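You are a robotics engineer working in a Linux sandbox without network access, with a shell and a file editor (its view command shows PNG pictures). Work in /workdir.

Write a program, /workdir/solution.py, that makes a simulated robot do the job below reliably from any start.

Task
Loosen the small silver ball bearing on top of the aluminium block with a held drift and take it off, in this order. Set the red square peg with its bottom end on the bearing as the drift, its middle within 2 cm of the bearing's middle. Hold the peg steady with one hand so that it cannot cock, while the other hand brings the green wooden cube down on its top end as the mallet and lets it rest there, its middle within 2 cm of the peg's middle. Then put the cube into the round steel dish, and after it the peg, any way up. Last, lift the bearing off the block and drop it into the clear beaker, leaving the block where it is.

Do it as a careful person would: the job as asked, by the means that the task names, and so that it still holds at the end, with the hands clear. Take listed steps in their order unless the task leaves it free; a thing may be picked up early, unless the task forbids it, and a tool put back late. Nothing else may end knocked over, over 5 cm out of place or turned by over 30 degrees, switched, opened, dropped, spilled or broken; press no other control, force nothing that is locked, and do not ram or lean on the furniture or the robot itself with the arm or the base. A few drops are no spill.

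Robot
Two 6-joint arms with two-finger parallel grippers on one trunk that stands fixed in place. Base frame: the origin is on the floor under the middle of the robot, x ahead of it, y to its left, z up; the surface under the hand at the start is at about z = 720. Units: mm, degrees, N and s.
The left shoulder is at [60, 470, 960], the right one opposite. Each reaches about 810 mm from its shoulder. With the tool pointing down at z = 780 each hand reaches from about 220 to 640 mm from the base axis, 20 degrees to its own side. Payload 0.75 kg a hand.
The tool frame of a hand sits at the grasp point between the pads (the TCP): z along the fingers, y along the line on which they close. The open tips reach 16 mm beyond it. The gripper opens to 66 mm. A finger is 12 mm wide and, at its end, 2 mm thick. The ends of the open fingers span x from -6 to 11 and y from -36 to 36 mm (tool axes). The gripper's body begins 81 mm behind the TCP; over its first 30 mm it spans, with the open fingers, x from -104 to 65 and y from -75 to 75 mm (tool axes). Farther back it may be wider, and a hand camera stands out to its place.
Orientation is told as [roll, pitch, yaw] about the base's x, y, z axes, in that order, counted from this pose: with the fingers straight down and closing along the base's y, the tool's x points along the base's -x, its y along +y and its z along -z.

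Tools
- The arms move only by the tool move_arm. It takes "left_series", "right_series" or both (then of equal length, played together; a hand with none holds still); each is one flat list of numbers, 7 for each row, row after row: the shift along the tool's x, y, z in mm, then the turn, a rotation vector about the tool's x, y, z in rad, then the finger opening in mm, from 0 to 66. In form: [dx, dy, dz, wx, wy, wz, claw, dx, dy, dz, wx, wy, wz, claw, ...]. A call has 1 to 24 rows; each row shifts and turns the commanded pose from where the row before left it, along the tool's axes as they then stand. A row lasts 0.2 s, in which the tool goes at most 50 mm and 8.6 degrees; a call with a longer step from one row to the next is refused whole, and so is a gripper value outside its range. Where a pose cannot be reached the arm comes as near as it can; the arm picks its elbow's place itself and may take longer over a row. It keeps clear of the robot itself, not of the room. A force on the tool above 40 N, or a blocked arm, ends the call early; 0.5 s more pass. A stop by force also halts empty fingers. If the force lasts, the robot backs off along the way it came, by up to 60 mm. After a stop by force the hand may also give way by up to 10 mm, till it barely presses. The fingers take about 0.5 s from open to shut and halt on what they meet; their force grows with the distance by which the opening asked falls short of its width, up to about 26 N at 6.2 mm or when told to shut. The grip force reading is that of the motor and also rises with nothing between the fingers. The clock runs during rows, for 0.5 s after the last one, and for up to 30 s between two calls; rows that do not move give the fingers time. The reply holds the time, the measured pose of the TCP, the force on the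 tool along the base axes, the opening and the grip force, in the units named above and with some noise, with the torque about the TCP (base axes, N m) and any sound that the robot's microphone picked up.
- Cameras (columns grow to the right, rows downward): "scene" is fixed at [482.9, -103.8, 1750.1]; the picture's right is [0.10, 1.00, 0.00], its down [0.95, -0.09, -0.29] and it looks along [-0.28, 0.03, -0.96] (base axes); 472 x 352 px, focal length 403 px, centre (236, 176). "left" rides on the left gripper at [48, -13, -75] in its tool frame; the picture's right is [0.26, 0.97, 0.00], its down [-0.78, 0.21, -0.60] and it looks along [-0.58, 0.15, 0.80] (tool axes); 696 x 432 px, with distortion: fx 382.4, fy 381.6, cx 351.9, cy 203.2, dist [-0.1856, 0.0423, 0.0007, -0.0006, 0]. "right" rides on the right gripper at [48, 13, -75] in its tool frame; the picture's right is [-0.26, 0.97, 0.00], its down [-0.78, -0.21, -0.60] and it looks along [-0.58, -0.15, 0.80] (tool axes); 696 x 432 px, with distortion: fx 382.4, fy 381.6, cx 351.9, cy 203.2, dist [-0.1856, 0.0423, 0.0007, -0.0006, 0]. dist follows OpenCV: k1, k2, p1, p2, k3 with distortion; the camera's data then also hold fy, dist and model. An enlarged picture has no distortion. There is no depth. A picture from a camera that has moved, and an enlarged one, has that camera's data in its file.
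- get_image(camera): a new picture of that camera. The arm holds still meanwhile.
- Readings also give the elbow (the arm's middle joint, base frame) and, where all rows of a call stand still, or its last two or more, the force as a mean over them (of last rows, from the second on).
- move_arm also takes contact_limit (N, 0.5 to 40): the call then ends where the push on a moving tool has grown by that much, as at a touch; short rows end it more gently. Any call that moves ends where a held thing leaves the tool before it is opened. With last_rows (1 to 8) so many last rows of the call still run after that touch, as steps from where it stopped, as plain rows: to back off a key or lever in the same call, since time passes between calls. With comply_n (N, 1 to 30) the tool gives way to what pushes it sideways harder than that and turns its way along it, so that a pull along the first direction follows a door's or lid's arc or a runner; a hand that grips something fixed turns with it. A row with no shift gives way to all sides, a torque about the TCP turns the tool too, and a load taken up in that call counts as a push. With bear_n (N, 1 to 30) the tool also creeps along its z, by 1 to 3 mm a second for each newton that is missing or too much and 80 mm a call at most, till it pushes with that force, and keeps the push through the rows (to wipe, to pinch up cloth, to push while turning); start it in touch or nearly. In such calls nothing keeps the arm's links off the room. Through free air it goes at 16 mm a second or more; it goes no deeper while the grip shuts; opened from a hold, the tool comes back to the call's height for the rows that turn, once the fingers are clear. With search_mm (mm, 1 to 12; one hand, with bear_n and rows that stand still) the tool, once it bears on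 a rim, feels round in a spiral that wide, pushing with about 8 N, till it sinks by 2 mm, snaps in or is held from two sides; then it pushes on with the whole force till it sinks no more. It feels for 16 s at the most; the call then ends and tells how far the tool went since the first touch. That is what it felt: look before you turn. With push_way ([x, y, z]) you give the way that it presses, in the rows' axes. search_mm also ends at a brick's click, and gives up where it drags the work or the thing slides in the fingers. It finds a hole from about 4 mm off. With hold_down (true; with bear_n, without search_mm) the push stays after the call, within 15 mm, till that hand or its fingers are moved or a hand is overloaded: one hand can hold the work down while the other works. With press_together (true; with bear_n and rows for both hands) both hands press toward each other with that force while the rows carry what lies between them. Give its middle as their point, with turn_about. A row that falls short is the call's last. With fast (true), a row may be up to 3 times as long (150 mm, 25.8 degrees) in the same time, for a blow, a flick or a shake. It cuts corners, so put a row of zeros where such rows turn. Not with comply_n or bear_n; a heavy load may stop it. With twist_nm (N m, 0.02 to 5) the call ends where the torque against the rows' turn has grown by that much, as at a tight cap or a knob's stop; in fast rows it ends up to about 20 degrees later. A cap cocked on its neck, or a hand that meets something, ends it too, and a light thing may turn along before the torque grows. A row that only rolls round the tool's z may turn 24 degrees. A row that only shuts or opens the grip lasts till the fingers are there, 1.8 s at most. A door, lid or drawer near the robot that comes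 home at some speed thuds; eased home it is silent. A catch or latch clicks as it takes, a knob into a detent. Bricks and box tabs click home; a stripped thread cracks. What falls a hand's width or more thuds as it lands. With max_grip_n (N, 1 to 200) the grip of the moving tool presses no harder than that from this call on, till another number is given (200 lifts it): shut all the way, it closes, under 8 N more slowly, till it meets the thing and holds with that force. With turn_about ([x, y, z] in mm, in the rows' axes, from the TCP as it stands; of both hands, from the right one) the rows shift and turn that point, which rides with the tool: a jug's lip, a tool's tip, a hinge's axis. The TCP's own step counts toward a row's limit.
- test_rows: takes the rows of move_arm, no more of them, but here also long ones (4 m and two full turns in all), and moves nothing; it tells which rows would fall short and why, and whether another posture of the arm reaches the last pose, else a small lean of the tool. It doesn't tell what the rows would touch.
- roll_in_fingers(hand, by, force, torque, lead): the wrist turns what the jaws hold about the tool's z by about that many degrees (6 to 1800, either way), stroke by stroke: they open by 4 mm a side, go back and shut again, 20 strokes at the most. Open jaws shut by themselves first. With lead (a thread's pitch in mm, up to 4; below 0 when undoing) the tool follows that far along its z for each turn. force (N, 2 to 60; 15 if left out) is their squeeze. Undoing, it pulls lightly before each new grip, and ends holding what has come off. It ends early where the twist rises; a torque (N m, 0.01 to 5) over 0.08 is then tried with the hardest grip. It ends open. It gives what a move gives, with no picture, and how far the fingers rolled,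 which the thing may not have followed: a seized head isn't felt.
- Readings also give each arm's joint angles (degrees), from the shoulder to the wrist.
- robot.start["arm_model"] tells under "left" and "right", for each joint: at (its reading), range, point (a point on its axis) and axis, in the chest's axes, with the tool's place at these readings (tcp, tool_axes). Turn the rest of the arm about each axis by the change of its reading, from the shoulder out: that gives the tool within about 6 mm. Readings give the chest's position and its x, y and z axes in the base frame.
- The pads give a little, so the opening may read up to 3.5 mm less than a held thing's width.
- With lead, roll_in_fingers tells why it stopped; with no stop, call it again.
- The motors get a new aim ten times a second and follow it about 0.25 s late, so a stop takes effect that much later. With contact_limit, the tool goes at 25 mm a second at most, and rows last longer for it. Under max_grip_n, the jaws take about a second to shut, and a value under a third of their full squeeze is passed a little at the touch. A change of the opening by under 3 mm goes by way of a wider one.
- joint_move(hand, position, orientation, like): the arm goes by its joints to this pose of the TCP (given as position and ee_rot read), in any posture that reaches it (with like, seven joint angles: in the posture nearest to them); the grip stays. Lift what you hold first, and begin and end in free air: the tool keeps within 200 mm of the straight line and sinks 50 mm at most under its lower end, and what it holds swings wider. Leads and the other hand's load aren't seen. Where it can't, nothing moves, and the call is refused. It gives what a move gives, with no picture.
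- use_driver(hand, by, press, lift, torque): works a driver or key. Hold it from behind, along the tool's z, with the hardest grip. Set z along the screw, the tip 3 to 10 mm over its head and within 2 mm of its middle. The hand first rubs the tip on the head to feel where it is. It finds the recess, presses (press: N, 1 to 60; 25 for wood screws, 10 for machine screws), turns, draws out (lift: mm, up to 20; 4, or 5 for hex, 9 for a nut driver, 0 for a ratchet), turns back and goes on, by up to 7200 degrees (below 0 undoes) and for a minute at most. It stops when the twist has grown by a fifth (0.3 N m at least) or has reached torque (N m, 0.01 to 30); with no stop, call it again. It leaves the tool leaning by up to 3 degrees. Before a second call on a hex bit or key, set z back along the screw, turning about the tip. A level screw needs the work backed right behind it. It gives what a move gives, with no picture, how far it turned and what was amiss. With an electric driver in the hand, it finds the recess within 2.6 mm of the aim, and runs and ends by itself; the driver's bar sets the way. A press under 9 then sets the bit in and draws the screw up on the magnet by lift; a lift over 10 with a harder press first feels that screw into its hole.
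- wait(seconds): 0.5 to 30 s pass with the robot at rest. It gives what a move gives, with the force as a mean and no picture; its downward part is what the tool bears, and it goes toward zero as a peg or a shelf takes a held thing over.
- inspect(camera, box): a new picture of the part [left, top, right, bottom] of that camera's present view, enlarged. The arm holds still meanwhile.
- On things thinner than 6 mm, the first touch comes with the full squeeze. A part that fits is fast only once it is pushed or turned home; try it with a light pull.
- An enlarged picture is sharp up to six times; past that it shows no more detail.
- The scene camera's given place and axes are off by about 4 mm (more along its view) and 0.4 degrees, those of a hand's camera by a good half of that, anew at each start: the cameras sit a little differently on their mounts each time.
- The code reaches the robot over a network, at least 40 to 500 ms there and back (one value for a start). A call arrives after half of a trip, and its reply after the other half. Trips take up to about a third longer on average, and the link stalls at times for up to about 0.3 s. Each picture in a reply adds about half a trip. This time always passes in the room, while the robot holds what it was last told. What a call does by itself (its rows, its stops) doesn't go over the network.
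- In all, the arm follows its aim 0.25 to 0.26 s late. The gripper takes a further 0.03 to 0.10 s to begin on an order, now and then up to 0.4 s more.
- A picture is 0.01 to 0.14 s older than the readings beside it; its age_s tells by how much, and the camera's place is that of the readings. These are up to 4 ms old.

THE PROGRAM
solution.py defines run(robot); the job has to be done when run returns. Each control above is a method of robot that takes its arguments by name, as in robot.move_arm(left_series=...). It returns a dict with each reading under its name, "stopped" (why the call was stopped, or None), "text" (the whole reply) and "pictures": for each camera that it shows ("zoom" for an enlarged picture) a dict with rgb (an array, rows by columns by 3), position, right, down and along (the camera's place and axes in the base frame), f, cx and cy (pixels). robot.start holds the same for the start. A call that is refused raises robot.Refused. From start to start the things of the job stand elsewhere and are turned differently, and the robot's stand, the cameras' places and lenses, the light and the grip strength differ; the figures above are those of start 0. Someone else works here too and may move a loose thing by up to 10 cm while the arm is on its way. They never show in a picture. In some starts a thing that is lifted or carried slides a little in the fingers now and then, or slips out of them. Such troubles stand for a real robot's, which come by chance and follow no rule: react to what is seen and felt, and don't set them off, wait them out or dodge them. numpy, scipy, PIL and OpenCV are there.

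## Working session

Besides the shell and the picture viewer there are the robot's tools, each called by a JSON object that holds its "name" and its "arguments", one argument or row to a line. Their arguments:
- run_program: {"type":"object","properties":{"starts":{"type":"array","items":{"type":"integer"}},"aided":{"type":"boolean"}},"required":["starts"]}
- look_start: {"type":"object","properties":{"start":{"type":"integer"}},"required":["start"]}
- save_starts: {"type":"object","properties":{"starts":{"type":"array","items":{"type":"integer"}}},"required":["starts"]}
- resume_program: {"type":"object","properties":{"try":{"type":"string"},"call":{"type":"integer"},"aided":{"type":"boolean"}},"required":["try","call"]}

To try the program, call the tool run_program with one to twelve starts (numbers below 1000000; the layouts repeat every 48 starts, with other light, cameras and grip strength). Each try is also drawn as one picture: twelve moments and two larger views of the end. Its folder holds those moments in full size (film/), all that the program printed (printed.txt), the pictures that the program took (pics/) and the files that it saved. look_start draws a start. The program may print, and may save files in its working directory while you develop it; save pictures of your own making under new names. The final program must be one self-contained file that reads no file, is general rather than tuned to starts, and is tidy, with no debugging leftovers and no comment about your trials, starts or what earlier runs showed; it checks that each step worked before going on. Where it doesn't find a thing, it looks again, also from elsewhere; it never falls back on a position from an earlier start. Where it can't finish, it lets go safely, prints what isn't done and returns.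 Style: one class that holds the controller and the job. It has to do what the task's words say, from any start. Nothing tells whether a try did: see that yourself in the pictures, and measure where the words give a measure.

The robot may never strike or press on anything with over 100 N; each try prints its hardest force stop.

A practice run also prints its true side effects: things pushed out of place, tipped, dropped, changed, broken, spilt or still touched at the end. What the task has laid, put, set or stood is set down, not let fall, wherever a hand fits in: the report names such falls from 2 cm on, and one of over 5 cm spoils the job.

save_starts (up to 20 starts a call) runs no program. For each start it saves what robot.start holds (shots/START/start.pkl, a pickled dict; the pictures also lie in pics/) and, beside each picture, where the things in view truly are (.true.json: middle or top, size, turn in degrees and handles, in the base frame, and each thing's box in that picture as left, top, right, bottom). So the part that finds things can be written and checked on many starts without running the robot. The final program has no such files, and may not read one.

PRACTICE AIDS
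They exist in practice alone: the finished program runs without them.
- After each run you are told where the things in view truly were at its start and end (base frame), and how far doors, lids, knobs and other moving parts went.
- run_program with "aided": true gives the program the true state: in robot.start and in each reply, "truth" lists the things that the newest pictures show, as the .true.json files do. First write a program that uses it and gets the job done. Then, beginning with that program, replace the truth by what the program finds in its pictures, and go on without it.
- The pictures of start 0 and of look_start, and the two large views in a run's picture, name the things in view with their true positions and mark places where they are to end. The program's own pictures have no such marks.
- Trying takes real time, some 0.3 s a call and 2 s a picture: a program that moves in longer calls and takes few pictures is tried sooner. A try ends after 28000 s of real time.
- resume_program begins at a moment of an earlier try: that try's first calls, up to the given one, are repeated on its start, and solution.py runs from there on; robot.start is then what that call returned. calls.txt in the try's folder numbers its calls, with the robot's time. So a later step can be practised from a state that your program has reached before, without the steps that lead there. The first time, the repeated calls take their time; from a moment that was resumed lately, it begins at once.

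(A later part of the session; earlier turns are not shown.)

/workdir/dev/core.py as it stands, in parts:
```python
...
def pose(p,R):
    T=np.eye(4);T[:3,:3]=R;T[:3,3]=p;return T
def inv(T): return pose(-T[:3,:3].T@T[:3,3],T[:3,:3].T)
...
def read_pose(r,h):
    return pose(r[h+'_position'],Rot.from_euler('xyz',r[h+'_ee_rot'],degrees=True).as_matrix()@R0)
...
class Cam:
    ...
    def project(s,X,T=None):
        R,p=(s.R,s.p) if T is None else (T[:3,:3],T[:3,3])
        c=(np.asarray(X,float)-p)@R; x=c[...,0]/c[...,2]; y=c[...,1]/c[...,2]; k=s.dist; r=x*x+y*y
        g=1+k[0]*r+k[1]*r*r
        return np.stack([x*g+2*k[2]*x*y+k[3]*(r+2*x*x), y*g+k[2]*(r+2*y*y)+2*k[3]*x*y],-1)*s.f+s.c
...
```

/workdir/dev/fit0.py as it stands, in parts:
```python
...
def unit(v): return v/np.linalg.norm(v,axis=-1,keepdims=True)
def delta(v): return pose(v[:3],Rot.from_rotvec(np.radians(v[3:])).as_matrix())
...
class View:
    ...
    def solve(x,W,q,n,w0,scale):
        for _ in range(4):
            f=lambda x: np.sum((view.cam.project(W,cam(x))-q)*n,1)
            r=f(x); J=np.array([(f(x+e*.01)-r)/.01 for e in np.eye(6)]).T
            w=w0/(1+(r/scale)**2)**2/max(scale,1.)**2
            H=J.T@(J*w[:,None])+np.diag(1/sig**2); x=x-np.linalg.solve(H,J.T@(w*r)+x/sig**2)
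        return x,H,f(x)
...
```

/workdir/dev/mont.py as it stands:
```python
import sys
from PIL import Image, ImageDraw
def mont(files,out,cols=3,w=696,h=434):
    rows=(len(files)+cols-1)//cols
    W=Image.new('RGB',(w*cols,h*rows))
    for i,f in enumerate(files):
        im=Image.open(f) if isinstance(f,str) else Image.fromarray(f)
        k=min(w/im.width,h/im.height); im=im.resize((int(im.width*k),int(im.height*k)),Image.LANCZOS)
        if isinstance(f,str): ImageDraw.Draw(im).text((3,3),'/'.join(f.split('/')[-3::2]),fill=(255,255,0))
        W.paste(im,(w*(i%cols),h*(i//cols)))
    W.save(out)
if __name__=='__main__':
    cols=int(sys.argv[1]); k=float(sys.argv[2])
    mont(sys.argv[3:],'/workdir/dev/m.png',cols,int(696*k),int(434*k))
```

```bash
cd /workdir; cat > dev/tips.py <<'E'
import sys; sys.path.insert(0,'/workdir/dev')
from fit0 import *
from scipy.optimize import least_squares
from mont import mont
np.set_printoptions(precision=2,suppress=True,linewidth=200)
def pts(p,w):
    x0,x1,z0,y0,th,a,b,c,d=p; P=[];D=[];N=[]
    for s in(-1,1):
        A=np.array([x0,s*(w/2+y0),z0]); B=np.array([x1,s*(w/2+y0),z0]); C=np.array([x1,s*(w/2+y0+th),z0])
        for o,v,ts,n in((A,[-a,s*b,-1],np.linspace(3,45,15),[-1,-s,0]),(A,B-A,np.linspace(.15,.85,8),[0,0,1]),(C,[c,s*d,-1],np.linspace(3,33,12),[1,s,0])):
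            for t in ts: P.append(o+t*np.array(v));D.append(unit(np.array(v,float)));N.append(n)
    return np.array(P),np.array(D),np.array(N,float)
p=np.array([-3,9,16.5,0,1.5,.3,.11,.23,.42]); V=[]
for s in range(60):
    d=pickle.load(open(f'shots/{s}/start.pkl','rb'))
    for h in('left','right'):
        c=Cam(d['pictures'][h]); Tc=inv(read_pose(d,h))@pose(c.p,c.R); V.append([View(c),Tc,np.zeros(6),d[h+'_gripper_width'],h])
print(np.mean([v[1] for v in V if v[4]=='left'],0).round(4),np.mean([v[1] for v in V if v[4]=='right'],0).round(4))
def meas(v,p,R):
    view,Tc,x,w,h=v; P,D,N=pts(p,66); T=Tc@delta(x); u=view.cam.project(P,T); t=unit(view.cam.project(P+.1*D,T)-u); n=t[:,::-1]*[1,-1]; n*=np.sign(np.sum(n*(view.cam.project(P+.1*N,T)-u),1))[:,None]
    o=np.arange(-R,R+.1,.5); g=view.cam.rgb.astype(np.float32).mean(2); g=cv2.GaussianBlur(g,(0,0),.8)
    f=lambda k:(lambda q:cv2.remap(g,q[...,0],q[...,1],cv2.INTER_LINEAR))((u[:,None]+(o[:,None]+k)*n[:,None]).astype(np.float32))
    r=(f(1)-f(-1))*(f(-4)<90); k=np.clip(r.argmax(1),1,len(o)-2); i=np.arange(len(k)); a,b,c=r[i,k-1],r[i,k],r[i,k+1]; off=o[k]+.5*np.clip(.5*(a-c)/np.minimum(a-2*b+c,-1e-6),-1,1)
    return u+off[:,None]*n,n,(b>30)*1.
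sg=np.array([2.5]*3+[.3]*3)
for R in(30,15,8,4,4,3):
    M=[meas(v,p,R) for v in V]; H=0;b=0; res=[]
    for v,(q,n,w0) in zip(V,M):
        f=lambda x,p:np.sum((v[0].cam.project(pts(p,66)[0],v[1]@delta(x))-q)*n,1)
        for it in range(3):
            r=f(v[2],p); J=np.array([(f(v[2]+e*.01,p)-r)/.01 for e in np.eye(6)]).T; w=w0/(1+(r/(R/4))**2)**2
            A=J.T@(J*w[:,None])+np.diag(1/sg**2); v[2]=v[2]-np.linalg.solve(A,J.T@(w*r)+v[2]/sg**2)
        r=f(v[2],p); K=np.array([(f(v[2],p+e*.001)-r)/.001 for e in np.eye(9)]).T; B=J.T@(K*w[:,None])
        H=H+K.T@(K*w[:,None])-B.T@np.linalg.solve(A,B); b=b+K.T@(w*r)-B.T@np.linalg.solve(A,J.T@(w*r)+v[2]/sg**2); res.append(np.abs(r[w0>0]))
    p=p-np.linalg.solve(H+np.diag(1/np.array([3,3,3,1,1,.1,.1,.1,.1])**2),b)
    X=np.array([v[2] for v in V]); print(R,p.round(3).tolist(),np.median(np.concatenate(res)),X.mean(0),X.std(0),np.abs(X).max(0))
ims=[]
for v in V[:6]:
    im=(255*(v[0].cam.rgb/255)**.6).astype(np.uint8)
    for u in v[0].cam.project(pts(p,66)[0],v[1]@delta(v[2])): cv2.circle(im,(int(u[0]*16),int(u[1]*16)),16,(255,0,0),-1,cv2.LINE_AA,4)
    ims.append(im[40:330,60:640])
mont(ims,'dev/m.png',3,580,290)
E
python3 dev/tips.py
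```

```text
[[  0.26  -0.78  -0.58  47.68]
 [  0.97   0.21   0.15 -12.64]
 [ -0.    -0.6    0.8  -74.37]
 [  0.     0.     0.     1.  ]] [[ -0.26  -0.78  -0.58  47.74]
 [  0.97  -0.21  -0.15  12.62]
 [ -0.    -0.6    0.8  -74.61]
 [  0.     0.     0.     1.  ]]
30 [0.139, 9.592, 13.673, -1.201, 2.584, 0.342, 0.091, 0.213, 0.392] 0.5782063280964365 [ 0.05 -2.29 -0.6  -1.17  0.08 -0.04] [1.37 1.37 2.59 0.24 0.24 0.33] [3.88 7.15 8.84 1.57 1.08 1.71]
15 [0.583, 9.865, 12.967, -1.477, 2.394, 0.352, 0.094, 0.211, 0.399] 0.1147987312219288 [ 0.18  0.04  0.03 -0.02  0.02 -0.03] [1.53 1.32 2.49 0.12 0.12 0.21] [4.15 4.4  8.81 0.39 0.41 1.18]
8 [0.732, 9.906, 12.661, -1.588, 2.681, 0.353, 0.096, 0.21, 0.402] 0.09123681764183333 [ 0.15  0.18  0.12  0.02  0.03 -0.03] [1.5  1.31 2.47 0.11 0.1  0.21] [4.17 4.29 8.85 0.29 0.3  1.09]
4 [0.788, 9.922, 12.548, -1.628, 2.766, 0.354, 0.096, 0.21, 0.402] 0.09184122383740345 [ 0.15  0.15  0.11 -0.01  0.03 -0.02] [1.53 1.3  2.48 0.1  0.09 0.18] [4.19 4.39 8.8  0.28 0.25 0.87]
4 [0.831, 9.93, 12.471, -1.655, 2.845, 0.354, 0.096, 0.21, 0.401] 0.07988086115483797 [ 0.14  0.16  0.12 -0.01  0.04 -0.02] [1.53 1.3  2.48 0.1  0.09 0.18] [4.22 4.34 8.81 0.28 0.26 0.89]
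3 [0.834, 9.934, 12.455, -1.661, 2.847, 0.355, 0.096, 0.21, 0.401] 0.07648397711267046 [ 0.14  0.16  0.12 -0.01  0.03 -0.01] [1.54 1.3  2.48 0.09 0.09 0.17] [4.24 4.34 8.78 0.27 0.26 0.89]
```

View /workdir/dev/m.png

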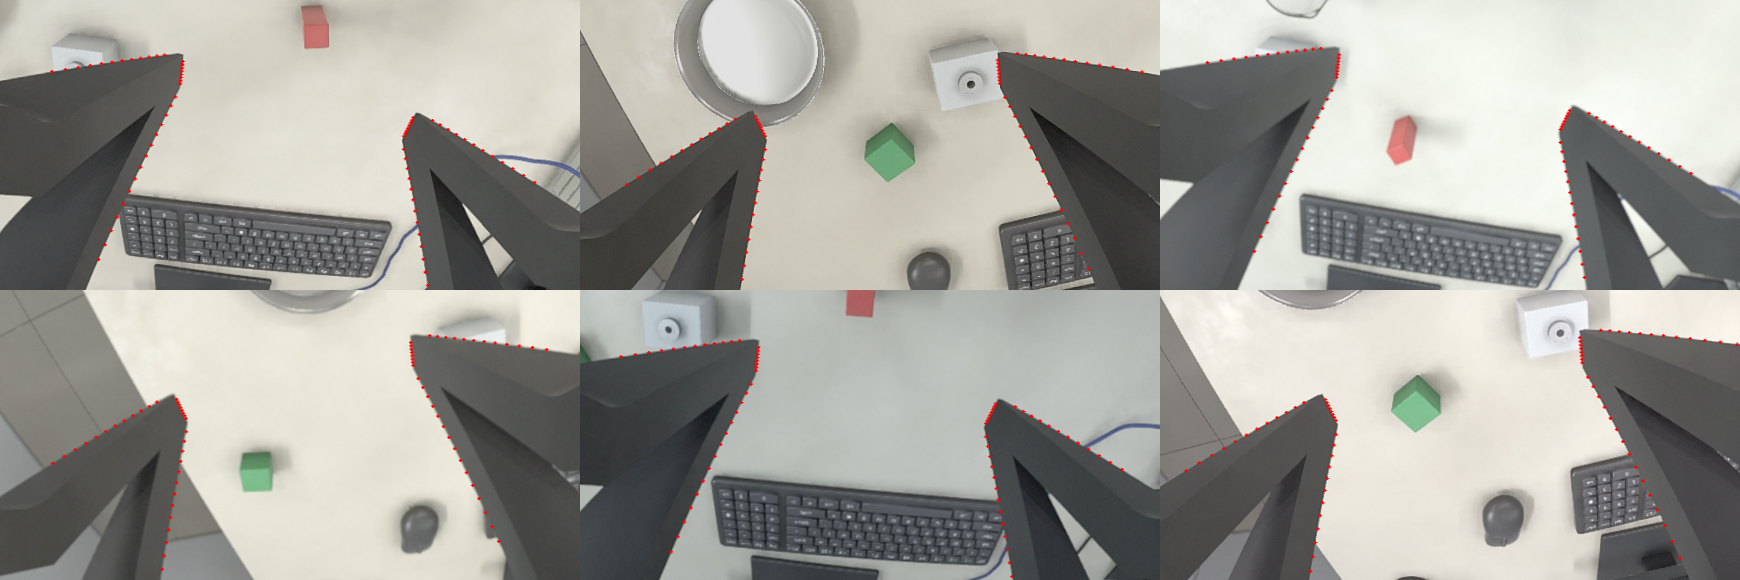

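```bash
cd /workdir; cat >> dev/tips.py <<'E'
print('--- scale')
L=pickle.load(open('runs/005_start0/log.pkl','rb')); W=[]
for e in L:
    r=e['reply']
    if 'left_position' in r: last=r
    if 'left' in r.get('pictures',{}):
        c=Cam(r['pictures']['left']); W.append([View(c),inv(read_pose(last,'left'))@pose(c.p,c.R),V[0][2].copy(),last['left_gripper_width'],'left'])
print([w[3] for w in W])
pts0=pts
for y0 in(-1.66,-.6,0,.6):
    p[3]=y0
    for R in(8,4,4,3,3):
        M=[meas(v,p,R) for v in V]; H=0;b=0
        for v,(q,n,w0) in zip(V,M):
            f=lambda x,p:np.sum((v[0].cam.project(pts(p,66)[0],v[1]@delta(x))-q)*n,1)
            for it in range(2):
                r=f(v[2],p); J=np.array([(f(v[2]+e*.01,p)-r)/.01 for e in np.eye(6)]).T; w=w0/(1+(r/(R/4))**2)**2*10
                A=J.T@(J*w[:,None])+np.diag(1/sg**2); v[2]=v[2]-np.linalg.solve(A,J.T@(w*r)+v[2]/sg**2)
            r=f(v[2],p); K=np.array([(f(v[2],p+e*.001)-r)/.001 for e in np.eye(9)]).T; B=J.T@(K*w[:,None])
            H=H+K.T@(K*w[:,None])-B.T@np.linalg.solve(A,B); b=b+K.T@(w*r)-B.T@np.linalg.solve(A,J.T@(w*r)+v[2]/sg**2)
        p=p-np.linalg.solve(H+np.diag(1/np.array([3,3,3,.0001,1,.1,.1,.1,.1])**2),b)
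    X=np.array([v[2] for v in V]); o=[]
    for w in W:
        w[1]=V[0][1]; w[2]=V[0][2]; pts=lambda p,_:pts0(p,66 if w[3]>60 else 22); q,n,w0=meas(w,p,8)
        r=np.sum((w[0].cam.project(pts(p,0)[0],w[1]@delta(w[2]))-q)*n,1); o.append([np.median(r[a:b][w0[a:b]>0]) for a,b in((0,15),(15,23),(35,50),(50,58))])
    pts=pts0; print(p.round(3).tolist(),X.mean(0),X.std(0)); print(np.array(o).ravel())
E
python3 dev/tips.py 2>/dev/null | tail -10
```

```text
--- scale
[66.1, 22.4, 66.1, 21.8]
[0.806, 9.89, 12.447, -1.66, 2.917, 0.354, 0.096, 0.21, 0.402] [ 0.09  0.17  0.13 -0.01  0.07 -0.02] [1.57 1.3  2.48 0.14 0.15 0.2 ]
[-2.97 -0.1  -0.08 -0.02  4.91   nan  4.76  4.35 -0.06 -0.03 -0.07   nan  5.09   nan  5.27   nan]
[-0.815, 8.59, 15.488, -0.6, 2.984, 0.353, 0.096, 0.21, 0.402] [ 0.08  0.07  0.13 -0.02  0.06 -0.02] [1.46 1.33 2.6  0.14 0.16 0.2 ]
[-1.7  -0.13 -0.13 -0.1   6.35   nan  2.    1.65 -0.06 -0.06 -0.15   nan  2.02   nan  2.07   nan]
[-1.677, 7.899, 17.056, -0.0, 3.024, 0.352, 0.095, 0.211, 0.399] [ 0.1   0.04  0.04 -0.02  0.06 -0.02] [1.43 1.36 2.62 0.14 0.16 0.2 ]
[-0.13 -0.11 -0.05 -0.07  4.61   nan  0.55  0.28 -0.07 -0.06 -0.06   nan  0.18   nan  0.36   nan]
[-2.58, 7.156, 18.724, 0.6, 3.139, 0.352, 0.095, 0.211, 0.399] [ 0.09  0.    0.01 -0.01  0.06 -0.02] [1.44 1.38 2.66 0.15 0.15 0.2 ]
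[-2.36 -0.09 -0.09 -0.04  3.     nan -0.74 -1.02 -0.08 -0.03 -0.09   nan -1.53   nan -1.1    nan]
```

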